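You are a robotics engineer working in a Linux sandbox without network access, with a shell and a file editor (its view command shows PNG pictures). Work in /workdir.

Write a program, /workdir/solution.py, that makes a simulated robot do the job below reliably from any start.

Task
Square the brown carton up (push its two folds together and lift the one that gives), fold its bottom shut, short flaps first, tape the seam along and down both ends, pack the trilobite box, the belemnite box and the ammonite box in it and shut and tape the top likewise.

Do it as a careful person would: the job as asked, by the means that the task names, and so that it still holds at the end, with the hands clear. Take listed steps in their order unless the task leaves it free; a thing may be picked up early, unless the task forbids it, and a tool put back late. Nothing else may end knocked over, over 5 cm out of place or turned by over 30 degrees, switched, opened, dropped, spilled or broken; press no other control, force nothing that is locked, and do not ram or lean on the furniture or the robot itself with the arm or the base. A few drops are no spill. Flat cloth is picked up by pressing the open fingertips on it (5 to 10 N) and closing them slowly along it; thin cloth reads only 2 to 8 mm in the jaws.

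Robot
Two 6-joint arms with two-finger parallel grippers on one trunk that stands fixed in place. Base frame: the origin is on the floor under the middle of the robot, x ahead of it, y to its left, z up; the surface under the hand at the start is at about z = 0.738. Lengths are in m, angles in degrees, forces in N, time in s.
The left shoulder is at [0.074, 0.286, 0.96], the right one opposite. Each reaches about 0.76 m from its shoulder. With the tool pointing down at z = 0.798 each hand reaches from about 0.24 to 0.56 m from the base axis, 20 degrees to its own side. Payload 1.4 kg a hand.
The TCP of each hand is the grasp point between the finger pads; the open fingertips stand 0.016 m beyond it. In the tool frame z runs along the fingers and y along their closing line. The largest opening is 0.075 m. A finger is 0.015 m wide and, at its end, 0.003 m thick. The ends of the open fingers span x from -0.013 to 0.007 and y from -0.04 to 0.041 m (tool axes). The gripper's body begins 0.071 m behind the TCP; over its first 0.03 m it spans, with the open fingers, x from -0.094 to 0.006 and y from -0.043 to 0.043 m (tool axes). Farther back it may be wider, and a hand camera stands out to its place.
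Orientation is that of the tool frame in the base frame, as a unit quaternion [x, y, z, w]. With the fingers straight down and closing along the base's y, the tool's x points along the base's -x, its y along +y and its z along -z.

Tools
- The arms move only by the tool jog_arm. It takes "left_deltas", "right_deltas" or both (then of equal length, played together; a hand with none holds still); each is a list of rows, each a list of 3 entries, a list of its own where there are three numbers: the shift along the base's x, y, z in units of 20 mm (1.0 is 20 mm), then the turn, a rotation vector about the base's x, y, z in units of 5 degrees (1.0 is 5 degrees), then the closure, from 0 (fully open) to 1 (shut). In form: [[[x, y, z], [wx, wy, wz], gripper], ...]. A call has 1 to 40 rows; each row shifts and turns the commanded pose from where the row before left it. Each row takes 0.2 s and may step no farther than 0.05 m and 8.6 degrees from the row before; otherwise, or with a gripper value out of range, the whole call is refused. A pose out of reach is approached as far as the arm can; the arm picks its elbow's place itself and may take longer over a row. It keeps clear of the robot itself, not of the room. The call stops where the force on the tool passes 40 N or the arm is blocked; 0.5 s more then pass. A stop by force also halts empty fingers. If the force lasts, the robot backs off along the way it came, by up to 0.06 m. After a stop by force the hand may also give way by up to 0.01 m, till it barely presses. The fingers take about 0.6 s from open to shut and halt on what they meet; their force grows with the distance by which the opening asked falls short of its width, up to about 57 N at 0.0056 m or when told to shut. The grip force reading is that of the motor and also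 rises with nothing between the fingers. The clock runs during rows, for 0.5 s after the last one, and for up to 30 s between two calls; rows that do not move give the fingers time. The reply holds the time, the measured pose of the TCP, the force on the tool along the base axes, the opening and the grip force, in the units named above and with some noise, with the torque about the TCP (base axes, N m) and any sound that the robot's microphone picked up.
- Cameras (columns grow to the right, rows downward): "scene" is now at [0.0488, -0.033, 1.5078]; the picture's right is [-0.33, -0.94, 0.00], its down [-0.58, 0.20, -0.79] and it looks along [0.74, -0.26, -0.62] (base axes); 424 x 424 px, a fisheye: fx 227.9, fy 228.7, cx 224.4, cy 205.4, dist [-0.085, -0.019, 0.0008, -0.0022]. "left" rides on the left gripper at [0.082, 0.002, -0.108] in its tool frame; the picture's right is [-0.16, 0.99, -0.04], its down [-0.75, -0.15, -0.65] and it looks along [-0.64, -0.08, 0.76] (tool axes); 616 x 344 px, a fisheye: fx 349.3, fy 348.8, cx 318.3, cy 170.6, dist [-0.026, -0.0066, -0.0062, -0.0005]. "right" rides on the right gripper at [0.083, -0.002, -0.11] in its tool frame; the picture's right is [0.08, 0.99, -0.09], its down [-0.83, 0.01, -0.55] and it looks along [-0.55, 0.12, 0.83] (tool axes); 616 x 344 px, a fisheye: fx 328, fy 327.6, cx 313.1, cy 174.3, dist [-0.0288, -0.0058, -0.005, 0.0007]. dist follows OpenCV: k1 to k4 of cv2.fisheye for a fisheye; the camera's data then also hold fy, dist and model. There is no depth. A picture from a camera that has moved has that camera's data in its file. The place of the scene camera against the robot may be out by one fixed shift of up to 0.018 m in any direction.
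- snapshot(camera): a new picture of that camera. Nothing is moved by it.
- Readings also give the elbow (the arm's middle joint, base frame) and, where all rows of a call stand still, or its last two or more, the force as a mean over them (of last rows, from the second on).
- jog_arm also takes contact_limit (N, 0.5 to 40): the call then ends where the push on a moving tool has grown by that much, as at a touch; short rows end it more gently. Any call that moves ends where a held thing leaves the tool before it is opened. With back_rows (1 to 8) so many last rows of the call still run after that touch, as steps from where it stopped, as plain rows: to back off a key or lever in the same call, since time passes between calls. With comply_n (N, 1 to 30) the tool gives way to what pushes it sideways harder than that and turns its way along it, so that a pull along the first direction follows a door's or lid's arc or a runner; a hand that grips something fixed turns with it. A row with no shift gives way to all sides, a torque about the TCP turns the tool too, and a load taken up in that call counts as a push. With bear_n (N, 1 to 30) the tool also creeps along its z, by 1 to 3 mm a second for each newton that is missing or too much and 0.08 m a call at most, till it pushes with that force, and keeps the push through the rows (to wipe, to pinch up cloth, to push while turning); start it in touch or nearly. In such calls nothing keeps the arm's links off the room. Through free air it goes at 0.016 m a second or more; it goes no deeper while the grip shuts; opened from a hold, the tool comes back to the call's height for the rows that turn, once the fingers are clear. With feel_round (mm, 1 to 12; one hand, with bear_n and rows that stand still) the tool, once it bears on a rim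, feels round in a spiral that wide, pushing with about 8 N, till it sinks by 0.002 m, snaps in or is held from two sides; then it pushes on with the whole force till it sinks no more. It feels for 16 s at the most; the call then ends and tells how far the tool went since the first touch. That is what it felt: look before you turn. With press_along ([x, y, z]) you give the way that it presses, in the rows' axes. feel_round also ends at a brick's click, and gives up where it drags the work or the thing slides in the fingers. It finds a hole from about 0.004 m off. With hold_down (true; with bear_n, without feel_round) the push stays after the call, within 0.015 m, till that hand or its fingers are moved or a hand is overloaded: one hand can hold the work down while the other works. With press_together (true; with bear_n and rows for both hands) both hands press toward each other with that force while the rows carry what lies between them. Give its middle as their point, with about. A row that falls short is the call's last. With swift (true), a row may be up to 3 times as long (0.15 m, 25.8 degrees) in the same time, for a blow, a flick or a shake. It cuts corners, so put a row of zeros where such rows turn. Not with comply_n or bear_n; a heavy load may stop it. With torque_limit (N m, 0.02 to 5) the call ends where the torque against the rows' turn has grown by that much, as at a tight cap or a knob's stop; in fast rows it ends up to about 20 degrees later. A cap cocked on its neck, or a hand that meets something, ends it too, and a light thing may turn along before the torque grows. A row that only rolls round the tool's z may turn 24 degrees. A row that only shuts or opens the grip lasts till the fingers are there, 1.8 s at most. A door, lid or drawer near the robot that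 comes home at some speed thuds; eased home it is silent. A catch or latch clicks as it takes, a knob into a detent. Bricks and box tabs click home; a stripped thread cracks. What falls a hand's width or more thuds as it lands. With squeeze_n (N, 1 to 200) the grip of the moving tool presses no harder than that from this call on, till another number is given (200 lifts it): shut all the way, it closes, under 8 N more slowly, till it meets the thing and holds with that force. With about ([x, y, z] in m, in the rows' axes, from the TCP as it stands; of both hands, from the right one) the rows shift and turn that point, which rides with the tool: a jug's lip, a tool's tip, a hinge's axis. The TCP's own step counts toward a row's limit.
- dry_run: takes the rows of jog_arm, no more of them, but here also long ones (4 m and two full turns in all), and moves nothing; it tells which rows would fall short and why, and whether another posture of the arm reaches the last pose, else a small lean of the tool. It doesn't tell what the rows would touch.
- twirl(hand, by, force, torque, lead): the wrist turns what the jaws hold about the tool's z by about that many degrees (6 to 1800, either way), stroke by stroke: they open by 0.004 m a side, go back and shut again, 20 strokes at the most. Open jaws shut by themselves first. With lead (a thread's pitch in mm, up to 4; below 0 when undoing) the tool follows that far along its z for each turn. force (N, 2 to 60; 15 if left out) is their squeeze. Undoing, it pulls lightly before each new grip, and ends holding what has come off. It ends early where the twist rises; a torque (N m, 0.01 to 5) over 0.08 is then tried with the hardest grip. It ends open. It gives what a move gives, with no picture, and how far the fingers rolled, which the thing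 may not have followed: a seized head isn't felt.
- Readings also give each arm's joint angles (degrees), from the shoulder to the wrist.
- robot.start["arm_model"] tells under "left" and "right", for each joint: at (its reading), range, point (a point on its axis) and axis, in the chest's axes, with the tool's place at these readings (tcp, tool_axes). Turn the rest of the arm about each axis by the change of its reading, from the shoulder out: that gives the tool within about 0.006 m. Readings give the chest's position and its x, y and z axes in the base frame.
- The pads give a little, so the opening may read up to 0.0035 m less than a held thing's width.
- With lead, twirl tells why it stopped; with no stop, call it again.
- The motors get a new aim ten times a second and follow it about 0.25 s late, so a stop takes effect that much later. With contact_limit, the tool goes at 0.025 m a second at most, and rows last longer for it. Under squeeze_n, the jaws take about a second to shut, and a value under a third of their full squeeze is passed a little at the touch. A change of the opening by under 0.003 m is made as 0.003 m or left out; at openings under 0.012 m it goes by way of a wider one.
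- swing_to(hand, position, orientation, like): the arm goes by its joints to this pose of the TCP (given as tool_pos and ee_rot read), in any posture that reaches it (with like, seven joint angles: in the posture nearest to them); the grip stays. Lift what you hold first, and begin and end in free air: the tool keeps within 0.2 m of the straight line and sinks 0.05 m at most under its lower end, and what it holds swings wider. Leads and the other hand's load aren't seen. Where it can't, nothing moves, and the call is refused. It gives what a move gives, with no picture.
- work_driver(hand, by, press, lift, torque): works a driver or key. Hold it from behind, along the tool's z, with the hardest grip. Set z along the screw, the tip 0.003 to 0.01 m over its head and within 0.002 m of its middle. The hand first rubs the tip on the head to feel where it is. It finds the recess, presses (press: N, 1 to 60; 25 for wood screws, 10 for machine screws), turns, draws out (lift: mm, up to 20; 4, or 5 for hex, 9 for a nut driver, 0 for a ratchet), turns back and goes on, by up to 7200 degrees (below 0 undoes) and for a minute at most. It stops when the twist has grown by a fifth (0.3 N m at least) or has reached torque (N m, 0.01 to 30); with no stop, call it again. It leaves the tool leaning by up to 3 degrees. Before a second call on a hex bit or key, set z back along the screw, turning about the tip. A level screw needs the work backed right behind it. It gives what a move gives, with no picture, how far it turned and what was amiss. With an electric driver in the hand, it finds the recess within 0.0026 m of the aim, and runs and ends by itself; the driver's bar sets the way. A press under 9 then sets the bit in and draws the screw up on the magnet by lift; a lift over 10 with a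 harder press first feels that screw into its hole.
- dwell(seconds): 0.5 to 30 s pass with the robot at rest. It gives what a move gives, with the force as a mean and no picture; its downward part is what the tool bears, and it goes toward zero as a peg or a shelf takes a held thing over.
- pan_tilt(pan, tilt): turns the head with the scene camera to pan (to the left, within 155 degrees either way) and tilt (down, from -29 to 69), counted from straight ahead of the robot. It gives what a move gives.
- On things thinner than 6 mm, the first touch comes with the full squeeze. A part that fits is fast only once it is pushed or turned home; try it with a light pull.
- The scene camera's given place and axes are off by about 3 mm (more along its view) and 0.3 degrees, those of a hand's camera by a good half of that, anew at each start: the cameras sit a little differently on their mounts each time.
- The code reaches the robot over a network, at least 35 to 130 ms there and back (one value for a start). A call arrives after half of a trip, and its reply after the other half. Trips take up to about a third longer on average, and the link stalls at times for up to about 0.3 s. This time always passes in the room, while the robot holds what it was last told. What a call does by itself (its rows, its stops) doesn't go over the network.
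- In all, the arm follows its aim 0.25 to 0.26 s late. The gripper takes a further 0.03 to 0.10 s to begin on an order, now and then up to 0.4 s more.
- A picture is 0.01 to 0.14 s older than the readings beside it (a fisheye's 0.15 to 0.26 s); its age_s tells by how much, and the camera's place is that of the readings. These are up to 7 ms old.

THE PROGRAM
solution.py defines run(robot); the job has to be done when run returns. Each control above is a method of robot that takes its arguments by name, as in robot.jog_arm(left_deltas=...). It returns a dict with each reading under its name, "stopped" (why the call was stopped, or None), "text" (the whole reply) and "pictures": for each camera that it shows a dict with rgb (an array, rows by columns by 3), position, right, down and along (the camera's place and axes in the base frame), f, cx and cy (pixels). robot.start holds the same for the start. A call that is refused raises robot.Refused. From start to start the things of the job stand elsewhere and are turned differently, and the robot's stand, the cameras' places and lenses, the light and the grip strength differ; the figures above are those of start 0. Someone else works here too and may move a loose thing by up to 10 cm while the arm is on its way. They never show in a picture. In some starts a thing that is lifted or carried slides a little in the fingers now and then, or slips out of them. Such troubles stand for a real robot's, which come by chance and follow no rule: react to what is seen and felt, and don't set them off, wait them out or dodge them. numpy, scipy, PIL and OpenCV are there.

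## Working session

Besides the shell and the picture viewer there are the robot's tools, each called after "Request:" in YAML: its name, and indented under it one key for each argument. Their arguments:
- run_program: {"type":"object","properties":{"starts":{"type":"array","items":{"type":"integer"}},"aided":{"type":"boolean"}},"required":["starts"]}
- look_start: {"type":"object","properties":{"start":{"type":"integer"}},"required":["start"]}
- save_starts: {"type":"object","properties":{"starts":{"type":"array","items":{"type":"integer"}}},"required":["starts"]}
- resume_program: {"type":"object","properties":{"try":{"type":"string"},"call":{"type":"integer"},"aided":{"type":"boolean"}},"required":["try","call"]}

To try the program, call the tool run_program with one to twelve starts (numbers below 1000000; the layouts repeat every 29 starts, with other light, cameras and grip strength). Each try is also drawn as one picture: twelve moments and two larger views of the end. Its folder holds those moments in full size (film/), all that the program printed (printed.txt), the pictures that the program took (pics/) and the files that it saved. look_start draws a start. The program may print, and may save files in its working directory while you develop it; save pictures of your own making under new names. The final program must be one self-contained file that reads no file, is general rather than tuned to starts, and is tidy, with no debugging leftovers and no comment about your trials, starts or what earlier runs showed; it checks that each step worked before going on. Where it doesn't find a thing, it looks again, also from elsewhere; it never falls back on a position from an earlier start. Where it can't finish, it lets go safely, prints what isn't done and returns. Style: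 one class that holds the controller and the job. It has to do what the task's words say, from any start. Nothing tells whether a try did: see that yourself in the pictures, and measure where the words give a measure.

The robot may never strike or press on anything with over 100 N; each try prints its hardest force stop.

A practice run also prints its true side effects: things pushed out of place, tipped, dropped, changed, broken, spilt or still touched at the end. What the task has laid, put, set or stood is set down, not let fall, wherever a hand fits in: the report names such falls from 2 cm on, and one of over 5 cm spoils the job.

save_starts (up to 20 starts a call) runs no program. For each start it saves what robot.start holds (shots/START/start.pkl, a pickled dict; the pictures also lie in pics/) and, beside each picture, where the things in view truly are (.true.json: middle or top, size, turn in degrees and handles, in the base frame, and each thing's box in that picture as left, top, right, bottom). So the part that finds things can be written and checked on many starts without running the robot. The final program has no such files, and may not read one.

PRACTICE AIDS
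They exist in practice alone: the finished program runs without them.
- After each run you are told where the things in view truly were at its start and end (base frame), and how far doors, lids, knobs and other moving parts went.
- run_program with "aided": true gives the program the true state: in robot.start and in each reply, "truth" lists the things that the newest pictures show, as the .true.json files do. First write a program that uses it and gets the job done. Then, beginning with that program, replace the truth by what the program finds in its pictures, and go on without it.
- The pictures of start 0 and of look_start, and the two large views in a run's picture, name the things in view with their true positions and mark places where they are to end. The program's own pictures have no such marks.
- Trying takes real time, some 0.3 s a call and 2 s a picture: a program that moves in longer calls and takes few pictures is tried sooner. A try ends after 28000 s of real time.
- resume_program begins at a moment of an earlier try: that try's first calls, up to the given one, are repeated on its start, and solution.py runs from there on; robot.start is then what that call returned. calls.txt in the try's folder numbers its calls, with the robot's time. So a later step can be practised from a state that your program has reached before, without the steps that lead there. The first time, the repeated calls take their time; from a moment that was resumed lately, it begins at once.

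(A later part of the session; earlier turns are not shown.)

```bash
cd /workdir && for s in 2947 2951 2936; do echo "--- $s"; dev/gl 120_start$s | grep -v "found.* 1 err \[-\?[0-6],-\?[0-6],0,-\?[0-3]\] *$" | head -45; done
```

```text
--- 2947
 STOP row 1 (right hand): the held thing left the tool
TROUBLE the gun slips out of the fingers
--- 2951
== drop 3 144
 found [510,-677,749,277] 4 err [3,-1,0,-1] 
! plan_laying ([-34,0,68,-40,0,0] 1) 
 found [430,-654,749,81] -1 err [7,4,0,-2] 
 found [424,-656,749,81] -1 err [6,4,0,-1] 
 found [465,-589,749,35] -1 err [8,-2,0,-4] 
== drop 0 228
232 travel<rest e[1,-1,1] w75 lea=[823,-255,880,-83,0]
! plan_drag ([-75,-18,5,20,-36,180] .. .89) 
235 reach<drag e[0,-2,3] w64 gun=[660,-491,777,83,0]
236 jaws<drag e[-1,-2,2] w45 gun=[662,-491,777,84,0]
237 drag<move e[-3,-1,-3] F[-2,2,-1] w44 gun=[619,-507,777,54,0]
! plan_drag ([-75,-18,5,-8,-24,0] .. 1) 
245 jaws<drag e[5,2,2] w32 gun=[622,-509,777,57,0]
246 drag<move e[2,-6,8] F[-1,0,-5] w30 gun=[414,-573,778,53,4]
250 travel<rest e[1,0,1] w68 lea=[826,-254,880,-82,0]
== drop 1 280
284 travel<rest e[-1,-1,2] w75 lea=[828,-253,880,-82,0]
! plan_drag ([-75,-18,5,32,-48,180] .. -7.52) 
TROUBLE the tape gun is out of reach
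--- 2936
 hub [.39,-.62,.73,-19.62] .74
== drop 1 146
 found [526,-620,735,146] -1 err [48,-252,0,39] WRONG true 3 ODD .18
! plan_drag ([125,-42,18,8,0,195] .. .80) 
153 reach<drag e[1,4,3] w75 gun=[527,-625,763,144,175]
154 jaws<drag e[2,3,2] w37 gun=[527,-625,763,142,177]
155 drag<move e[-11,6,1] F[-1,0,-3] w37 gun=[360,-563,765,141,179]
158 drag<move e[4,-2,2] w74 gun=[360,-567,763,141,175]
 found [357,-570,735,141] -1 err [-2,1,0,1] 
 found [352,-576,735,140] -1 err [-5,2,0,2] 
 found [373,-560,735,26] -1 err [3,-8,0,-3] 
 STOP row 15 (right hand): the held thing left the tool
 found [396,-512,735,21] -1 err [1,-5,0,-3] 
 found [391,-507,735,20] -1 err [1,-6,0,-4] 
 found [378,-562,735,26] -1 err [0,-4,0,-4] 
== drop 2 262
== drop 3 295
296 jaws e[6,3,28] w30 heard:thud C=[451,-190,852,10,90] lea=[755,-343,868,-93,0]
! plan_drag ([-75,-18,5,32,-24,180] .. 1) 
303 jaws<drag e[1,-3,3] w32 gun=[540,-623,765,75,1]
304 drag<move e[1,-10,14] F[-1,-1,-6] w28 gun=[373,-587,768,71,10]
== drop 0 337
 found [433,-572,735,144] -1 err [-3,-3,0,1] 
 found [433,-573,735,144] -1 err [-3,-4,0,1] 
 found [376,-557,735,26] -1 err [0,-4,0,-4] 
== drop 1 404
 found [523,-621,735,291] 4 err [3,-36,0,1] WRONG true 4 
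! plan_laying ([-34,0,68,-30,0,0] 1) 
== drop 2 463
 found [475,-438,735,258] 4 err [-3,-3,0,-1] 
! plan_laying ([-34,0,68,0,0,180] .54) 
 found [389,-594,735,285] 1 err [1,-8,0,1] 
== drop 3 508
 found [467,-522,735,246] 4 err [-2,-2,0,0] 
! plan_laying ([-34,0,68,10,10,180] .95) 
 found [384,-558,735,305] 1 err [1,-8,0,1] 
== drop 0 554
 found [482,-504,735,280] 4 err [-2,-4,0,-1] 
! plan_laying ([-34,0,68,-10,0,0] .66) 
 found [391,-512,735,232] 1 err [0,-7,0,2] 
== DONE
```

```bash
cd /workdir && cat dev/final.sh && wc -l src/*.py && awk 'length>130{print FILENAME": "FNR": "length}' src/*.py; ls runs | tail -5
```

```text
#!/bin/bash
# the self-contained program, without the dev hooks
cd /workdir; cat src/*.py | python3 -c "
import sys,re
s=sys.stdin.read()
s=re.sub(r'    def (peek|note)\(.*\n        pass\n\n','',s)
s=re.sub(r' +self\.(peek|note)\(.*\n','',s)
open('solution.py','w').write(s)"; python3 -c "import solution"; grep -c "peek\|note(" solution.py; wc -l solution.py
   157 src/a_head.py
   151 src/b_shapes.py
   202 src/c_sight.py
    51 src/d_ways.py
   267 src/m_motion.py
   325 src/n_look.py
   378 src/o_carton.py
   511 src/p_tape.py
   209 src/q_pack.py
  2251 total
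src/p_tape.py: 220: 133
src/p_tape.py: 339: 131
118_start500008
119_start500008
120_start2936
120_start2947
120_start2951
```

```bash
cd /workdir && tail -30 runs/120_start2951/log.txt | cut -c1-220
```

```text
263 t554 let_go<put_down r [374,-700,756] e[-3,-4,-1] w22 q[-51,62,58,54,82,-62]  gun=[423,-671,777,9,0]
264 t556 jaws<let_go r [370,-694,754] e[-7,1,-3] w66 q[-51,62,58,55,82,-62] 
265 t557 put_down<put_gun r [378,-703,849] e[1,-8,1] w66 q[-51,57,45,70,82,-62] 
266 t558 travel<check_gun r [345,-686,854] e[-2,-2,-4] w66 q[-53,49,60,66,82,-64] 
  # 268 right 
  note hub [0.43,-0.673,0.749,10] 0.9743151
== recovered 268
269 t566 travel<check_gun r [417,-675,854] e[0,0,-6] w66 q[-57,45,75,51,70,111] 
  # 271 right 
  note hub [0.428,-0.674,0.749,10.225] 0.98179615
272 t569 travel<take_gun r [386,-701,829] e[-2,-2,0] w66 q[-62,49,74,50,70,108] 
273 t570 take_gun r [381,-700,775] e[-3,-1,0] w66 q[-62,56,78,39,69,107] 
274 t571 settle<pick_up r [384,-700,776] e[0,-1,0] w66 q[-62,56,78,38,69,107] 
275 t572 jaws<pick_up r [385,-699,776] e[1,1,0] w22 q[-62,56,78,38,69,107]  NEAR {'r:gun': -36} gun=[424,-672,777,10,0]
276 t574 grip_gun<take_gun r [389,-700,795] e[1,0,-5] w22 q[-62,52,76,44,69,107]  gun=[425,-674,812,10,0]
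278 t585 travel r [550,-403,1084] e[2,0,-2] w22 q[-23,10,90,20,52,-23]  gun=[538,-426,1046,53,91]
279 t586 roll r [509,-340,857] e[-3,2,-2] w22 q[-18,4,108,6,56,-20]  gun=[523,-389,993,75,91]
  # 280 scene  gun=[524,-389,993,60,91]
== drop 1 280
281 t587 jaws r [539,-352,886] e[27,-10,27] w30 q[-18,2,108,1,57,-20] heard:thud gun=[663,-572,806,115,68]
282 t588 let_go r [537,-368,1034] e[3,-2,0] w30 q[-18,4,109,5,57,-20]  gun=[726,-563,777,102,0]
283 t589 jaws<let_go r [535,-368,1031] e[1,-2,-3] w75 q[-18,4,109,5,57,-20] 
284 t594 travel<rest r [-11,-562,992] e[-1,-1,2] w75 q[-106,-7,104,67,92,-3]  lea=[828,-253,880,-82,0]
  # 285 scene 
  seen [466,-222] 21 moved 2  q0.87 err[5,1]1
  note gun [0.732,-0.562,0.749,103] 0.85592556 1
  note found [730,-562,749,103] 1 err [4,1,0,1]  
! plan_carry ([-62,-18,-5,24,0,180] [429,-669,749,10] -13.2) 
! plan_drag ([-75,-18,5,32,-48,180] .. -7.52) 
TROUBLE the tape gun is out of reach
```

```bash
cd /workdir && python3 dev/wrap.py; awk 'length>130{print FILENAME": "FNR": "length}' src/*.py; dev/final.sh; python3 -m pyflakes solution.py 2>/dev/null || echo "no pyflakes"; cp solution.py /tmp/final_121.py; cp -r src /tmp/src_121
python3 - <<'E'
import re,ast
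s=open('/workdir/solution.py').read()
t=ast.parse(s)
names=set()
for n in ast.walk(t):
    if isinstance(n,(ast.FunctionDef,ast.ClassDef)): names.add(n.name)
for n in t.body:
    if isinstance(n,ast.Assign):
        for x in ast.walk(n.targets[0]):
            if isinstance(x,ast.Name): names.add(x.id)
    if isinstance(n,(ast.Import,ast.ImportFrom)):
        for a in n.names: names.add((a.asname or a.name))
for k in sorted(names):
    if len(re.findall(r'\b'+re.escape(k)+r'\b',s))<2: print('unused',k)
attrs=set(re.findall(r'self\.(\w+)',s))
for k in sorted(attrs):
    if len(re.findall(r'\b'+k+r'\b',s))<2: print('attr once',k)
print([n.name for n in t.body if isinstance(n,ast.ClassDef)])
E
```

```text
0
2237 solution.py
no pyflakes
unused __init__
['Trouble', 'Slip', 'Packer']
```

Request:
run_program:
  starts: [500012,500013,500014,500015,500016,500017,500018,500019,500020,500021,500022,500023]

```text
start 500012: the program ran to its end; ended at 1007 s after 569 calls; force stops 0; side effects: none; picture: runs/121_start500012/film.png
truly, at the start (base frame, m): trilobite box middle [0.517, 0.255, 0.761], turned -25.0 degrees; brown carton inside top [0.395, -0.089, 0.807], turned -107.0 degrees; belemnite box middle [0.493, 0.19, 0.761], turned 155.0 degrees; ammonite box middle [0.427, 0.114, 0.761], turned -37.0 degrees; brown carton front bottom flap middle [0.356, -0.077, 0.736], turned to 0.0 degrees (shut 90.0, open 0.0); brown carton left bottom flap middle [0.368, -0.05, 0.742], turned to 0.0 degrees (shut 90.0, open 0.0); brown carton back bottom flap middle [0.315, -0.211, 0.745], turned to 0.0 degrees (shut 90.0, open 0.0); brown carton left wall middle [0.442, -0.072, 0.742], turned to 2.0 degrees (shut 90.0, open 0.0); brown carton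 back wall middle [0.393, -0.235, 0.745], turned to 178.0 degrees (shut 90.0, open 0.0); loan board middle [0.479, 0.193, 0.74], turned -29.0 degrees; brown carton left top flap middle [0.516, -0.094, 0.742], turned to 0.0 degrees (shut 90.0, open 0.0); brown carton front top flap middle [0.511, -0.124, 0.736], turned to 0.0 degrees (shut 90.0, open 0.0); brown carton back top flap middle [0.471, -0.258, 0.745], turned to 0.0 degrees (shut 90.0, open 0.0)
truly, at the end (base frame, m): brown carton middle [0.524, -0.19, 0.781], turned -85.0 degrees; ammonite box middle [0.472, -0.196, 0.756], turned -175.0 degrees; red tape gun middle [0.406, -0.527, 0.763], turned 1.0 degrees; brown carton right top flap middle [0.457, -0.265, 0.823], turned to 90.0 degrees (shut 90.0, open 0.0); brown carton right wall middle [0.462, -0.3, 0.781], turned to 87.6 degrees (shut 90.0, open 0.0); brown carton back top flap middle [0.417, -0.205, 0.827], turned to 90.3 degrees (shut 90.0, open 0.0); brown carton back wall middle [0.382, -0.208, 0.781], turned to 92.4 degrees (shut 90.0, open 0.0); brown carton front top flap middle [0.489, -0.193, 0.827], turned to 90.3 degrees (shut 90.0, open 0.0); brown carton left top flap middle [0.448, -0.133, 0.823], turned to 90.0 degrees (shut 90.0, open 0.0); loan board middle [0.479, 0.193, 0.74], turned -29.0 degrees; brown carton front bottom flap middle [0.489, -0.193, 0.736], turned to 90.0 degrees (shut 90.0, open 0.0)
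truly, parts that move: brown carton front bottom flap turns from 90 (shut) to 0 (open) degrees: 0 at the start, 0 to 90.4 on the way, 90 at the end; brown carton left bottom flap turns from 90 (shut) to 0 (open) degrees: 0 at the start, 0 to 112.7 on the way, 89.7 at the end; brown carton back bottom flap turns from 90 (shut) to 0 (open) degrees: 0 at the start, -5.8 to 90.4 on the way, 90 at the end; brown carton left wall turns from 90 (shut) to 0 (open) degrees: 2 at the start, 2 to 135 on the way, 87.6 at the end; brown carton back wall turns from 90 (shut) to 0 (open) degrees: 178 at the start, 45 to 178 on the way, 92.4 at the end; brown carton left top flap turns from 90 (shut) to 0 (open) degrees: 0 at the start, 0 to 112.3 on the way, 90 at the end; brown carton front top flap turns from 90 (shut) to 0 (open) degrees: 0 at the start, -4.3 to 90.4 on the way, 90.3 at the end; brown carton back top flap turns from 90 (shut) to 0 (open) degrees: 0 at the start, -0.6 to 90.4 on the way, 90.3 at the end

start 500013: the program ran to its end; ended at 966 s after 518 calls; force stops 0; side effects: none; picture: runs/121_start500013/film.png
truly, at the start (base frame, m): brown carton middle [0.377, -0.115, 0.732], turned -84.0 degrees; trilobite box middle [0.298, 0.067, 0.756], turned 34.0 degrees; brown carton inside top [0.338, -0.12, 0.803], turned -84.0 degrees; belemnite box middle [0.371, 0.117, 0.756], turned -65.0 degrees; ammonite box middle [0.439, 0.177, 0.756], turned 133.0 degrees; brown carton left bottom flap middle [0.297, -0.094, 0.738], turned to 0.0 degrees (shut 90.0, open 0.0); brown carton front bottom flap middle [0.296, -0.124, 0.732], turned to 0.0 degrees (shut 90.0, open 0.0); brown carton left wall middle [0.374, -0.085, 0.738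], turned to 2.0 degrees (shut 90.0, open 0.0); brown carton back bottom flap middle [0.311, -0.263, 0.741], turned to 0.0 degrees (shut 90.0, open 0.0); loan board middle [0.357, 0.12, 0.736], turned 123.0 degrees; brown carton back wall middle [0.392, -0.255, 0.741], turned to 178.0 degrees (shut 90.0, open 0.0); brown carton left top flap middle [0.451, -0.077, 0.738], turned to 0.0 degrees (shut 90.0, open 0.0); brown carton front top flap middle [0.458, -0.107, 0.732], turned to 0.0 degrees (shut 90.0, open 0.0); brown carton back top flap middle [0.473, -0.246, 0.741], turned to 0.0 degrees (shut 90.0, open 0.0); carton leaflet middle [0.707, -0.127, 0.863], turned -80.0 degrees
truly, at the end (base frame, m): brown carton middle [0.526, -0.188, 0.777], turned -87.0 degrees; ammonite box middle [0.47, -0.196, 0.752], turned 4.0 degrees; brown carton right top flap middle [0.458, -0.258, 0.819], turned to 90.0 degrees (shut 90.0, open 0.0); red tape gun middle [0.457, -0.499, 0.759], turned -15.0 degrees; brown carton right wall middle [0.46, -0.294, 0.777], turned to 89.8 degrees (shut 90.0, open 0.0); brown carton back top flap middle [0.418, -0.194, 0.823], turned to 90.3 degrees (shut 90.0, open 0.0); brown carton back wall middle [0.382, -0.196, 0.777], turned to 90.2 degrees (shut 90.0, open 0.0); brown carton front top flap middle [0.49, -0.19, 0.823], turned to 90.3 degrees (shut 90.0, open 0.0); brown carton left top flap middle [0.45, -0.126, 0.819], turned to 90.0 degrees (shut 90.0, open 0.0); loan board middle [0.357, 0.121, 0.736], turned 123.0 degrees
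truly, parts that move: brown carton left bottom flap turns from 90 (shut) to 0 (open) degrees: 0 at the start, 0 to 117.3 on the way, 89.7 at the end; brown carton front bottom flap turns from 90 (shut) to 0 (open) degrees: 0 at the start, 0 to 90.4 on the way, 90 at the end; brown carton left wall turns from 90 (shut) to 0 (open) degrees: 2 at the start, 2 to 135 on the way, 89.8 at the end; brown carton back bottom flap turns from 90 (shut) to 0 (open) degrees: 0 at the start, -5.6 to 90.4 on the way, 90 at the end; brown carton back wall turns from 90 (shut) to 0 (open) degrees: 178 at the start, 45 to 178 on the way, 90.2 at the end; brown carton left top flap turns from 90 (shut) to 0 (open) degrees: 0 at the start, 0 to 112.9 on the way, 90 at the end; brown carton front top flap turns from 90 (shut) to 0 (open) degrees: 0 at the start, -2.5 to 90.4 on the way, 90.3 at the end; brown carton back top flap turns from 90 (shut) to 0 (open) degrees: 0 at the start, -4.6 to 90.4 on the way, 90.3 at the end

start 500014: the program ran to its end; ended at 1123 s after 595 calls; force stops 0; side effects: none; picture: runs/121_start500014/film.png
truly, at the start (base frame, m): brown carton middle [0.38, -0.15, 0.74], turned -74.0 degrees; trilobite box middle [0.382, 0.031, 0.766], turned 11.0 degrees; brown carton inside top [0.342, -0.161, 0.811], turned -74.0 degrees; belemnite box middle [0.353, 0.096, 0.766], turned -2.0 degrees; ammonite box middle [0.329, 0.193, 0.766], turned 33.0 degrees; brown carton left bottom flap middle [0.297, -0.142, 0.746], turned to 0.0 degrees (shut 90.0, open 0.0); brown carton front bottom flap middle [0.302, -0.172, 0.74], turned to 0.0 degrees (shut 90.0, open 0.0); brown carton left wall middle [0.371, -0.121, 0.746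], turned to 2.0 degrees (shut 90.0, open 0.0); loan board middle [0.357, 0.112, 0.744], turned -158.0 degrees; brown carton left top flap middle [0.446, -0.099, 0.746], turned to 0.0 degrees (shut 90.0, open 0.0); brown carton front top flap middle [0.458, -0.127, 0.74], turned to 0.0 degrees (shut 90.0, open 0.0); brown carton back bottom flap middle [0.341, -0.307, 0.749], turned to 0.0 degrees (shut 90.0, open 0.0); brown carton back wall middle [0.419, -0.284, 0.749], turned to 178.0 degrees (shut 90.0, open 0.0); brown carton back top flap middle [0.497, -0.261, 0.749], turned to 0.0 degrees (shut 90.0, open 0.0); red tape gun middle [0.364, -0.517, 0.767], turned -9.0 degrees
truly, at the end (base frame, m): brown carton middle [0.527, -0.188, 0.785], turned -86.0 degrees; trilobite box middle [0.468, -0.136, 0.765], turned -177.0 degrees; ammonite box middle [0.481, -0.198, 0.761], turned 5.0 degrees; red tape gun middle [0.363, -0.518, 0.767], turned -8.0 degrees; brown carton right top flap middle [0.458, -0.262, 0.827], turned to 90.0 degrees (shut 90.0, open 0.0); brown carton right wall middle [0.462, -0.297, 0.785], turned to 87.2 degrees (shut 90.0, open 0.0); brown carton back top flap middle [0.42, -0.201, 0.831], turned to 90.3 degrees (shut 90.0, open 0.0); brown carton back wall middle [0.384, -0.204, 0.785], turned to 92.8 degrees (shut 90.0, open 0.0); brown carton front top flap middle [0.491, -0.19, 0.831], turned to 90.3 degrees (shut 90.0, open 0.0); brown carton left top flap middle [0.453, -0.13, 0.827], turned to 90.0 degrees (shut 90.0, open 0.0); loan board middle [0.357, 0.112, 0.744], turned -158.0 degrees
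truly, parts that move: brown carton left bottom flap turns from 90 (shut) to 0 (open) degrees: 0 at the start, 0 to 113.7 on the way, 89.7 at the end; brown carton front bottom flap turns from 90 (shut) to 0 (open) degrees: 0 at the start, -0.7 to 90.4 on the way, 90 at the end; brown carton left wall turns from 90 (shut) to 0 (open) degrees: 2 at the start, 2 to 135 on the way, 87.2 at the end; brown carton left top flap turns from 90 (shut) to 0 (open) degrees: 0 at the start, 0 to 110.8 on the way, 90 at the end; brown carton front top flap turns from 90 (shut) to 0 (open) degrees: 0 at the start, -3.8 to 90.4 on the way, 90.3 at the end; brown carton back bottom flap turns from 90 (shut) to 0 (open) degrees: 0 at the start, -7.6 to 90.4 on the way, 90 at the end; brown carton back wall turns from 90 (shut) to 0 (open) degrees: 178 at the start, 45 to 178 on the way, 92.8 at the end; brown carton back top flap turns from 90 (shut) to 0 (open) degrees: 0 at the start, -5.9 to 90.4 on the way, 90.3 at the end

start 500015: the program ran to its end; ended at 998 s after 529 calls; force stops 0; side effects: none; picture: runs/121_start500015/film.png
truly, at the start (base frame, m): trilobite box middle [0.536, 0.016, 0.755], turned -36.0 degrees; brown carton inside top [0.452, -0.162, 0.804], turned -105.0 degrees; belemnite box middle [0.363, 0.049, 0.755], turned 148.0 degrees; ammonite box middle [0.458, 0.051, 0.755], turned 79.0 degrees; brown carton front bottom flap middle [0.412, -0.151, 0.733], turned to 0.0 degrees (shut 90.0, open 0.0); brown carton left bottom flap middle [0.423, -0.123, 0.739], turned to 0.0 degrees (shut 90.0, open 0.0); brown carton back bottom flap middle [0.375, -0.286, 0.741], turned to 0.0 degrees (shut 90.0, open 0.0); brown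 carton right bottom flap middle [0.371, -0.316, 0.735], turned to -0.0 degrees (shut 90.0, open 0.0); brown carton left wall middle [0.498, -0.143, 0.739], turned to 2.0 degrees (shut 90.0, open 0.0); brown carton back wall middle [0.453, -0.307, 0.741], turned to 178.0 degrees (shut 90.0, open 0.0); brown carton left top flap middle [0.573, -0.163, 0.739], turned to 0.0 degrees (shut 90.0, open 0.0); loan board middle [0.451, 0.044, 0.736], turned -109.0 degrees; brown carton front top flap middle [0.569, -0.193, 0.733], turned to 0.0 degrees (shut 90.0, open 0.0); brown carton back top flap middle [0.532, -0.329, 0.741], turned to 0.0 degrees (shut 90.0, open 0.0)
truly, at the end (base frame, m): brown carton middle [0.526, -0.192, 0.778], turned -81.0 degrees; ammonite box middle [0.469, -0.204, 0.751], turned 9.0 degrees; brown carton right top flap middle [0.464, -0.271, 0.82], turned to 90.0 degrees (shut 90.0, open 0.0); brown carton back top flap middle [0.42, -0.214, 0.824], turned to 90.3 degrees (shut 90.0, open 0.0); brown carton right wall middle [0.471, -0.306, 0.778], turned to 87.6 degrees (shut 90.0, open 0.0); brown carton back wall middle [0.385, -0.219, 0.778], turned to 92.4 degrees (shut 90.0, open 0.0); red tape gun middle [0.485, -0.606, 0.76], turned 7.0 degrees; brown carton front top flap middle [0.49, -0.197, 0.824], turned to 90.3 degrees (shut 90.0, open 0.0); brown carton left top flap middle [0.446, -0.14, 0.82], turned to 90.0 degrees (shut 90.0, open 0.0); brown carton left wall middle [0.439, -0.105, 0.778], turned to 87.6 degrees (shut 90.0, open 0.0)
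truly, parts that move: brown carton front bottom flap turns from 90 (shut) to 0 (open) degrees: 0 at the start, 0 to 90.4 on the way, 90 at the end; brown carton left bottom flap turns from 90 (shut) to 0 (open) degrees: 0 at the start, 0 to 109.9 on the way, 89.7 at the end; brown carton back bottom flap turns from 90 (shut) to 0 (open) degrees: 0 at the start, -5.2 to 90.4 on the way, 90 at the end; brown carton right bottom flap turns from 90 (shut) to 0 (open) degrees: -0 at the start, -0 to 112.7 on the way, 89.7 at the end; brown carton left wall turns from 90 (shut) to 0 (open) degrees: 2 at the start, 2 to 135 on the way, 87.6 at the end; brown carton back wall turns from 90 (shut) to 0 (open) degrees: 178 at the start, 45 to 178 on the way, 92.4 at the end; brown carton left top flap turns from 90 (shut) to 0 (open) degrees: 0 at the start, 0 to 111.1 on the way, 90 at the end; brown carton front top flap turns from 90 (shut) to 0 (open) degrees: 0 at the start, -4.7 to 90.3 on the way, 90.3 at the end

start 500016: the program ran to its end; ended at 995 s after 550 calls; force stops 0; side effects: none; picture: runs/121_start500016/film.png
truly, at the start (base frame, m): brown carton middle [0.38, -0.174, 0.732], turned -71.0 degrees; trilobite box middle [0.425, 0.197, 0.755], turned -160.0 degrees; brown carton inside top [0.343, -0.187, 0.804], turned -71.0 degrees; belemnite box middle [0.382, 0.258, 0.755], turned -151.0 degrees; ammonite box middle [0.44, 0.122, 0.755], turned 38.0 degrees; loan board middle [0.419, 0.191, 0.736], turned 23.0 degrees; brown carton left bottom flap middle [0.297, -0.172, 0.738], turned to 0.0 degrees (shut 90.0, open 0.0); brown carton left wall middle [0.37, -0.146, 0.738], turned to 2.0 degrees (shut 90.0,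 open 0.0); brown carton front bottom flap middle [0.303, -0.201, 0.732], turned to 0.0 degrees (shut 90.0, open 0.0); brown carton left top flap middle [0.443, -0.12, 0.738], turned to 0.0 degrees (shut 90.0, open 0.0); brown carton front top flap middle [0.457, -0.147, 0.732], turned to 0.0 degrees (shut 90.0, open 0.0); brown carton back bottom flap middle [0.35, -0.333, 0.741], turned to 0.0 degrees (shut 90.0, open 0.0); brown carton back wall middle [0.427, -0.306, 0.741], turned to 178.0 degrees (shut 90.0, open 0.0); brown carton back top flap middle [0.503, -0.279, 0.741], turned to 0.0 degrees (shut 90.0, open 0.0)
truly, at the end (base frame, m): brown carton middle [0.53, -0.187, 0.778], turned -84.0 degrees; ammonite box middle [0.477, -0.195, 0.751], turned 6.0 degrees; red tape gun middle [0.419, -0.492, 0.759], turned -8.0 degrees; brown carton right top flap middle [0.464, -0.263, 0.819], turned to 90.0 degrees (shut 90.0, open 0.0); brown carton right wall middle [0.47, -0.299, 0.778], turned to 87.4 degrees (shut 90.0, open 0.0); brown carton back top flap middle [0.423, -0.204, 0.823], turned to 90.3 degrees (shut 90.0, open 0.0); brown carton back wall middle [0.388, -0.208, 0.778], turned to 92.6 degrees (shut 90.0, open 0.0); brown carton right bottom flap middle [0.464, -0.263, 0.736], turned to 89.7 degrees (shut 90.0, open 0.0); brown carton front top flap middle [0.494, -0.191, 0.823], turned to 90.3 degrees (shut 90.0, open 0.0); loan board middle [0.419, 0.191, 0.736], turned 23.0 degrees; brown carton left top flap middle [0.453, -0.132, 0.819], turned to 90.0 degrees (shut 90.0, open 0.0)
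truly, parts that move: brown carton left bottom flap turns from 90 (shut) to 0 (open) degrees: 0 at the start, 0 to 114.4 on the way, 89.7 at the end; brown carton left wall turns from 90 (shut) to 0 (open) degrees: 2 at the start, 2 to 135 on the way, 87.4 at the end; brown carton front bottom flap turns from 90 (shut) to 0 (open) degrees: 0 at the start, 0 to 90.4 on the way, 90 at the end; brown carton left top flap turns from 90 (shut) to 0 (open) degrees: 0 at the start, 0 to 109.6 on the way, 90 at the end; brown carton front top flap turns from 90 (shut) to 0 (open) degrees: 0 at the start, -3.4 to 90.4 on the way, 90.3 at the end; brown carton back bottom flap turns from 90 (shut) to 0 (open) degrees: 0 at the start, -6.1 to 90.4 on the way, 90 at the end; brown carton back wall turns from 90 (shut) to 0 (open) degrees: 178 at the start, 45 to 178 on the way, 92.6 at the end; brown carton back top flap turns from 90 (shut) to 0 (open) degrees: 0 at the start, -7.1 to 90.4 on the way, 90.3 at the end

start 500017: the program ran to its end; ended at 1081 s after 568 calls; force stops 0; side effects: none; picture: runs/121_start500017/film.png
truly, at the start (base frame, m): brown carton middle [0.383, -0.05, 0.739], turned -50.0 degrees; trilobite box middle [0.386, 0.209, 0.762], turned -123.0 degrees; brown carton inside top [0.353, -0.075, 0.811], turned -50.0 degrees; belemnite box middle [0.456, 0.185, 0.762], turned -121.0 degrees; ammonite box middle [0.313, 0.25, 0.762], turned -118.0 degrees; brown carton left bottom flap middle [0.305, -0.077, 0.746], turned to 0.0 degrees (shut 90.0, open 0.0); loan board middle [0.39, 0.222, 0.743], turned -119.0 degrees; brown carton front bottom flap middle [0.321, -0.102, 0.739], turned to 0.0 degrees (shut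 90.0, open 0.0); brown carton left wall middle [0.364, -0.027, 0.746], turned to 2.0 degrees (shut 90.0, open 0.0); brown carton left top flap middle [0.422, 0.024, 0.746], turned to 0.0 degrees (shut 90.0, open 0.0); brown carton back bottom flap middle [0.412, -0.209, 0.748], turned to 0.0 degrees (shut 90.0, open 0.0); brown carton front top flap middle [0.445, 0.003, 0.739], turned to 0.0 degrees (shut 90.0, open 0.0); brown carton back wall middle [0.474, -0.156, 0.748], turned to 178.0 degrees (shut 90.0, open 0.0); brown carton back top flap middle [0.536, -0.103, 0.748], turned to 0.0 degrees (shut 90.0, open 0.0)
truly, at the end (base frame, m): brown carton middle [0.528, -0.189, 0.785], turned -87.0 degrees; ammonite box middle [0.477, -0.2, 0.76], turned -176.0 degrees; red tape gun middle [0.419, -0.477, 0.767], turned 7.0 degrees; brown carton right top flap middle [0.459, -0.263, 0.827], turned to 90.0 degrees (shut 90.0, open 0.0); brown carton right wall middle [0.462, -0.298, 0.785], turned to 87.2 degrees (shut 90.0, open 0.0); brown carton back top flap middle [0.42, -0.202, 0.831], turned to 90.3 degrees (shut 90.0, open 0.0); brown carton back wall middle [0.385, -0.204, 0.785], turned to 92.8 degrees (shut 90.0, open 0.0); loan board middle [0.391, 0.222, 0.743], turned -119.0 degrees; brown carton front top flap middle [0.492, -0.191, 0.831], turned to 90.3 degrees (shut 90.0, open 0.0); polishing cloth middle [0.5, -0.713, 0.765], its own corners [[0.485, -0.698, 0.739], [0.519, -0.806, 0.746], [0.525, -0.654, 0.79], [0.525, -0.596, 0.739]], 19% lying open
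truly, parts that move: brown carton left bottom flap turns from 90 (shut) to 0 (open) degrees: 0 at the start, 0 to 112.1 on the way, 89.7 at the end; brown carton front bottom flap turns from 90 (shut) to 0 (open) degrees: 0 at the start, 0 to 90.4 on the way, 90 at the end; brown carton left wall turns from 90 (shut) to 0 (open) degrees: 2 at the start, 2 to 135 on the way, 87.2 at the end; brown carton left top flap turns from 90 (shut) to 0 (open) degrees: 0 at the start, 0 to 111.6 on the way, 90 at the end; brown carton back bottom flap turns from 90 (shut) to 0 (open) degrees: 0 at the start, -6.2 to 90.4 on the way, 90 at the end; brown carton front top flap turns from 90 (shut) to 0 (open) degrees: 0 at the start, -2.2 to 90.4 on the way, 90.3 at the end; brown carton back wall turns from 90 (shut) to 0 (open) degrees: 178 at the start, 45 to 178 on the way, 92.8 at the end; brown carton back top flap turns from 90 (shut) to 0 (open) degrees: 0 at the start, -6.7 to 90.4 on the way, 90.3 at the end

start 500018: the program ran to its end; ended at 750 s after 392 calls; force stops 0; side effects: none; picture: runs/121_start500018/film.png
truly, at the start (base frame, m): brown carton middle [0.427, -0.273, 0.74], turned -99.0 degrees; trilobite box middle [0.584, 0.052, 0.765], turned -33.0 degrees; brown carton inside top [0.387, -0.267, 0.811], turned -99.0 degrees; belemnite box middle [0.483, -0.1, 0.765], turned -117.0 degrees; ammonite box middle [0.539, -0.035, 0.765], turned 148.0 degrees; brown carton front bottom flap middle [0.346, -0.26, 0.74], turned to 0.0 degrees (shut 90.0, open 0.0); brown carton left bottom flap middle [0.355, -0.231, 0.746], turned to 0.0 degrees (shut 90.0, open 0.0); brown carton back bottom flap middle [0.325, -0.399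, 0.748], turned to 0.0 degrees (shut 90.0, open 0.0); brown carton left wall middle [0.431, -0.243, 0.746], turned to 2.0 degrees (shut 90.0, open 0.0); brown carton back wall middle [0.405, -0.411, 0.748], turned to 178.0 degrees (shut 90.0, open 0.0); brown carton left top flap middle [0.508, -0.255, 0.746], turned to 0.0 degrees (shut 90.0, open 0.0); brown carton front top flap middle [0.507, -0.285, 0.74], turned to 0.0 degrees (shut 90.0, open 0.0); brown carton back top flap middle [0.486, -0.423, 0.748], turned to 0.0 degrees (shut 90.0, open 0.0); loan board middle [0.533, -0.029, 0.744], turned 153.0 degrees; red tape gun middle [0.444, -0.634, 0.767], turned -2.0 degrees
truly, at the end (base frame, m): brown carton middle [0.286, -0.289, 0.785], turned 98.0 degrees; trilobite box middle [0.348, -0.339, 0.764], turned 11.0 degrees; brown carton inside top [0.357, -0.28, 0.746], turned 98.0 degrees; belemnite box middle [0.483, -0.1, 0.765], turned -117.0 degrees; ammonite box middle [0.539, -0.035, 0.765], turned 148.0 degrees; brown carton left top flap middle [0.37, -0.377, 0.863], turned to 1.4 degrees (shut 90.0, open 0.0); brown carton front top flap middle [0.285, -0.289, 0.867], turned to -0.5 degrees (shut 90.0, open 0.0); brown carton left wall middle [0.37, -0.378, 0.785], turned to 87.6 degrees (shut 90.0, open 0.0); brown carton back top flap middle [0.426, -0.264, 0.867], turned to 1.2 degrees (shut 90.0, open 0.0); brown carton left bottom flap middle [0.364, -0.342, 0.743], turned to 89.9 degrees (shut 90.0, open 0.0); brown carton right top flap middle [0.342, -0.176, 0.863], turned to -0.0 degrees (shut 90.0, open 0.0); brown carton front bottom flap middle [0.321, -0.284, 0.74], turned to 90.2 degrees (shut 90.0, open 0.0); brown carton back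 wall middle [0.427, -0.264, 0.785], turned to 92.4 degrees (shut 90.0, open 0.0); brown carton back bottom flap middle [0.392, -0.269, 0.74], turned to 90.2 degrees (shut 90.0, open 0.0); brown carton right wall middle [0.343, -0.176, 0.785], turned to 87.6 degrees (shut 90.0, open 0.0); brown carton right bottom flap middle [0.349, -0.211, 0.743], turned to 89.9 degrees (shut 90.0, open 0.0)
truly, parts that move: brown carton front bottom flap turns from 90 (shut) to 0 (open) degrees: 0 at the start, 0 to 90.4 on the way, 90.2 at the end; brown carton left bottom flap turns from 90 (shut) to 0 (open) degrees: 0 at the start, -1.4 to 109.7 on the way, 89.9 at the end; brown carton back bottom flap turns from 90 (shut) to 0 (open) degrees: 0 at the start, -10.6 to 90.4 on the way, 90.2 at the end; brown carton left wall turns from 90 (shut) to 0 (open) degrees: 2 at the start, 2 to 135 on the way, 87.6 at the end; brown carton back wall turns from 90 (shut) to 0 (open) degrees: 178 at the start, 45 to 178 on the way, 92.4 at the end; brown carton left top flap turns from 90 (shut) to 0 (open) degrees: 0 at the start, 0 to 5.2 on the way, 1.4 at the end; brown carton front top flap turns from 90 (shut) to 0 (open) degrees: 0 at the start, -2.3 to 13.8 on the way, -0.5 at the end; brown carton back top flap turns from 90 (shut) to 0 (open) degrees: 0 at the start, -10.4 to 4.2 on the way, 1.2 at the end
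Stopped: the trilobite box isn't to be seen. Not done: packing the trilobite box, packing the belemnite box, packing the ammonite box, folding the top, taping the top from one end, taping the top from the other end, putting the tape gun back.

start 500019: the program ran to its end; ended at 1110 s after 588 calls; force stops 0; side effects: none; picture: runs/121_start500019/film.png
truly, at the start (base frame, m): brown carton middle [0.326, 0.002, 0.735], turned -89.0 degrees; trilobite box middle [0.413, 0.177, 0.759], turned 69.0 degrees; brown carton inside top [0.287, 0.001, 0.806], turned -89.0 degrees; belemnite box middle [0.506, 0.15, 0.759], turned 80.0 degrees; ammonite box middle [0.336, 0.209, 0.759], turned -120.0 degrees; brown carton back wall middle [0.33, -0.138, 0.743], turned to 178.0 degrees (shut 90.0, open 0.0); brown carton back bottom flap middle [0.249, -0.14, 0.743], turned to 0.0 degrees (shut 90.0, open 0.0); brown carton back top flap middle [0.411, -0.136, 0.743], turned to 0.0 degrees (shut 90.0, open 0.0); brown carton left wall middle [0.325, 0.032, 0.741], turned to 2.0 degrees (shut 90.0, open 0.0); brown carton front bottom flap middle [0.245, 0.0, 0.735], turned to 0.0 degrees (shut 90.0, open 0.0); brown carton front top flap middle [0.408, 0.004, 0.735], turned to 0.0 degrees (shut 90.0, open 0.0); brown carton left bottom flap middle [0.248, 0.03, 0.741], turned to 0.0 degrees (shut 90.0, open 0.0); brown carton left top flap middle [0.403, 0.034, 0.741], turned to 0.0 degrees (shut 90.0, open 0.0); loan board middle [0.421, 0.18, 0.738], turned -106.0 degrees; carton leaflet middle [0.691, -0.106, 0.865], turned -87.0 degrees; red tape gun middle [0.401, -0.421, 0.762], turned -10.0 degrees
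truly, at the end (base frame, m): brown carton middle [0.524, -0.179, 0.78], turned -82.0 degrees; ammonite box middle [0.476, -0.191, 0.754], turned 8.0 degrees; red tape gun middle [0.395, -0.419, 0.762], turned -10.0 degrees; brown carton right top flap middle [0.461, -0.258, 0.822], turned to 90.0 degrees (shut 90.0, open 0.0); brown carton right wall middle [0.468, -0.293, 0.78], turned to 87.4 degrees (shut 90.0, open 0.0); brown carton back top flap middle [0.418, -0.2, 0.826], turned to 90.3 degrees (shut 90.0, open 0.0); brown carton back wall middle [0.383, -0.205, 0.78], turned to 92.6 degrees (shut 90.0, open 0.0); brown carton right bottom flap middle [0.461, -0.258, 0.738], turned to 89.7 degrees (shut 90.0, open 0.0); brown carton front top flap middle [0.489, -0.184, 0.826], turned to 90.3 degrees (shut 90.0, open 0.0); brown carton back bottom flap middle [0.418, -0.2, 0.735], turned to 90.0 degrees (shut 90.0, open 0.0); brown carton left top flap middle [0.446, -0.126, 0.822], turned to 90.0 degrees (shut 90.0, open 0.0); loan board middle [0.421, 0.18, 0.738], turned -106.0 degrees; polishing cloth middle [0.554, -0.671, 0.76], its own corners [[0.536, -0.658, 0.734], [0.585, -0.761, 0.741], [0.57, -0.609, 0.785], [0.563, -0.551, 0.734]], 19% lying open
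truly, parts that move: brown carton back wall turns from 90 (shut) to 0 (open) degrees: 178 at the start, 45 to 178 on the way, 92.6 at the end; brown carton back bottom flap turns from 90 (shut) to 0 (open) degrees: 0 at the start, -4.9 to 90.4 on the way, 90 at the end; brown carton back top flap turns from 90 (shut) to 0 (open) degrees: 0 at the start, -5.7 to 90.4 on the way, 90.3 at the end; brown carton left wall turns from 90 (shut) to 0 (open) degrees: 2 at the start, 2 to 135 on the way, 87.4 at the end; brown carton front bottom flap turns from 90 (shut) to 0 (open) degrees: 0 at the start, -0.5 to 90.4 on the way, 90 at the end; brown carton front top flap turns from 90 (shut) to 0 (open) degrees: 0 at the start, -3.8 to 90.4 on the way, 90.3 at the end; brown carton left bottom flap turns from 90 (shut) to 0 (open) degrees: 0 at the start, 0 to 114 on the way, 89.7 at the end; brown carton left top flap turns from 90 (shut) to 0 (open) degrees: 0 at the start, 0 to 116.2 on the way, 90 at the end

start 500020: the program ran to its end; ended at 1057 s after 576 calls; force stops 0; side effects: none; picture: runs/121_start500020/film.png
truly, at the start (base frame, m): brown carton middle [0.363, -0.082, 0.747], turned -69.0 degrees; trilobite box middle [0.529, 0.13, 0.772], turned -80.0 degrees; brown carton inside top [0.326, -0.096, 0.819], turned -69.0 degrees; belemnite box middle [0.454, 0.141, 0.772], turned 92.0 degrees; ammonite box middle [0.37, 0.155, 0.772], turned 78.0 degrees; brown carton left bottom flap middle [0.28, -0.081, 0.754], turned to 0.0 degrees (shut 90.0, open 0.0); brown carton front bottom flap middle [0.287, -0.11, 0.747], turned to 0.0 degrees (shut 90.0, open 0.0); brown carton left wall middle [0.352, -0.054, 0.754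], turned to 2.0 degrees (shut 90.0, open 0.0); brown carton back bottom flap middle [0.337, -0.241, 0.756], turned to 0.0 degrees (shut 90.0, open 0.0); brown carton back wall middle [0.413, -0.213, 0.756], turned to 178.0 degrees (shut 90.0, open 0.0); brown carton left top flap middle [0.425, -0.026, 0.754], turned to 0.0 degrees (shut 90.0, open 0.0); brown carton front top flap middle [0.439, -0.053, 0.747], turned to 0.0 degrees (shut 90.0, open 0.0); brown carton back top flap middle [0.489, -0.184, 0.756], turned to 0.0 degrees (shut 90.0, open 0.0); red tape gun middle [0.378, -0.459, 0.775], turned 23.0 degrees; loan board middle [0.446, 0.152, 0.752], turned 81.0 degrees; carton leaflet middle [0.694, -0.262, 0.878], turned -94.0 degrees
truly, at the end (base frame, m): brown carton middle [0.531, -0.19, 0.793], turned -86.0 degrees; ammonite box middle [0.478, -0.197, 0.767], turned -174.0 degrees; red tape gun middle [0.382, -0.457, 0.775], turned 23.0 degrees; brown carton right top flap middle [0.462, -0.264, 0.835], turned to 90.0 degrees (shut 90.0, open 0.0); brown carton right wall middle [0.466, -0.299, 0.793], turned to 87.2 degrees (shut 90.0, open 0.0); brown carton back top flap middle [0.424, -0.204, 0.838], turned to 90.3 degrees (shut 90.0, open 0.0); brown carton back wall middle [0.388, -0.206, 0.793], turned to 92.8 degrees (shut 90.0, open 0.0); brown carton front top flap middle [0.495, -0.192, 0.838], turned to 90.3 degrees (shut 90.0, open 0.0); brown carton left top flap middle [0.457, -0.132, 0.835], turned to 90.0 degrees (shut 90.0, open 0.0); brown carton front bottom flap middle [0.495, -0.192, 0.747], turned to 90.0 degrees (shut 90.0, open 0.0); loan board middle [0.447, 0.152, 0.752], turned 81.0 degrees; polishing cloth middle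 [0.487, -0.745, 0.773], its own corners [[0.472, -0.729, 0.747], [0.505, -0.838, 0.754], [0.512, -0.686, 0.798], [0.513, -0.628, 0.746]], 19% lying open; brown carton left wall middle [0.452, -0.096, 0.793], turned to 87.2 degrees (shut 90.0, open 0.0)
truly, parts that move: brown carton left bottom flap turns from 90 (shut) to 0 (open) degrees: 0 at the start, 0 to 110.9 on the way, 89.7 at the end; brown carton front bottom flap turns from 90 (shut) to 0 (open) degrees: 0 at the start, 0 to 90.4 on the way, 90 at the end; brown carton left wall turns from 90 (shut) to 0 (open) degrees: 2 at the start, 2 to 135 on the way, 87.2 at the end; brown carton back bottom flap turns from 90 (shut) to 0 (open) degrees: 0 at the start, -6.2 to 90.4 on the way, 90 at the end; brown carton back wall turns from 90 (shut) to 0 (open) degrees: 178 at the start, 45 to 178 on the way, 92.8 at the end; brown carton left top flap turns from 90 (shut) to 0 (open) degrees: 0 at the start, -0.4 to 110.9 on the way, 90 at the end; brown carton front top flap turns from 90 (shut) to 0 (open) degrees: 0 at the start, -3.5 to 90.4 on the way, 90.3 at the end; brown carton back top flap turns from 90 (shut) to 0 (open) degrees: 0 at the start, -7.4 to 90.4 on the way, 90.3 at the end

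start 500021: the program ran to its end; ended at 1019 s after 564 calls; force stops 0; side effects: none; picture: runs/121_start500021/film.png
truly, at the start (base frame, m): brown carton middle [0.498, -0.193, 0.733], turned -107.0 degrees; trilobite box middle [0.527, 0.188, 0.756], turned -55.0 degrees; brown carton inside top [0.461, -0.181, 0.805], turned -107.0 degrees; belemnite box middle [0.475, 0.028, 0.756], turned 168.0 degrees; ammonite box middle [0.489, 0.098, 0.756], turned 160.0 degrees; brown carton front bottom flap middle [0.421, -0.169, 0.733], turned to 0.0 degrees (shut 90.0, open 0.0); brown carton left bottom flap middle [0.433, -0.141, 0.739], turned to 0.0 degrees (shut 90.0, open 0.0); brown carton back bottom flap middle [0.38, -0.303, 0.742], turned to 0.0 degrees (shut 90.0, open 0.0); brown carton right bottom flap middle [0.375, -0.333, 0.736], turned to -0.0 degrees (shut 90.0, open 0.0); brown carton left wall middle [0.507, -0.164, 0.739], turned to 2.0 degrees (shut 90.0, open 0.0); brown carton back wall middle [0.458, -0.327, 0.742], turned to 178.0 degrees (shut 90.0, open 0.0); brown carton left top flap middle [0.581, -0.186, 0.739], turned to 0.0 degrees (shut 90.0, open 0.0); brown carton front top flap middle [0.576, -0.216, 0.733], turned to 0.0 degrees (shut 90.0, open 0.0); brown carton back top flap middle [0.536, -0.35, 0.742], turned to 0.0 degrees (shut 90.0, open 0.0); loan board middle [0.501, 0.108, 0.737], turned -18.0 degrees
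truly, at the end (base frame, m): brown carton middle [0.563, -0.202, 0.779], turned -84.0 degrees; ammonite box middle [0.507, -0.209, 0.752], turned 4.0 degrees; brown carton right top flap middle [0.498, -0.274, 0.821], turned to 90.0 degrees (shut 90.0, open 0.0); brown carton right wall middle [0.501, -0.309, 0.779], turned to 90.4 degrees (shut 90.0, open 0.0); brown carton back top flap middle [0.455, -0.211, 0.824], turned to 90.3 degrees (shut 90.0, open 0.0); brown carton back wall middle [0.42, -0.215, 0.779], turned to 89.6 degrees (shut 90.0, open 0.0); red tape gun middle [0.499, -0.595, 0.76], turned -3.0 degrees; brown carton front top flap middle [0.527, -0.205, 0.824], turned to 90.3 degrees (shut 90.0, open 0.0); brown carton left top flap middle [0.484, -0.142, 0.821], turned to 90.0 degrees (shut 90.0, open 0.0); brown carton front bottom flap middle [0.527, -0.205, 0.733], turned to 90.0 degrees (shut 90.0, open 0.0)
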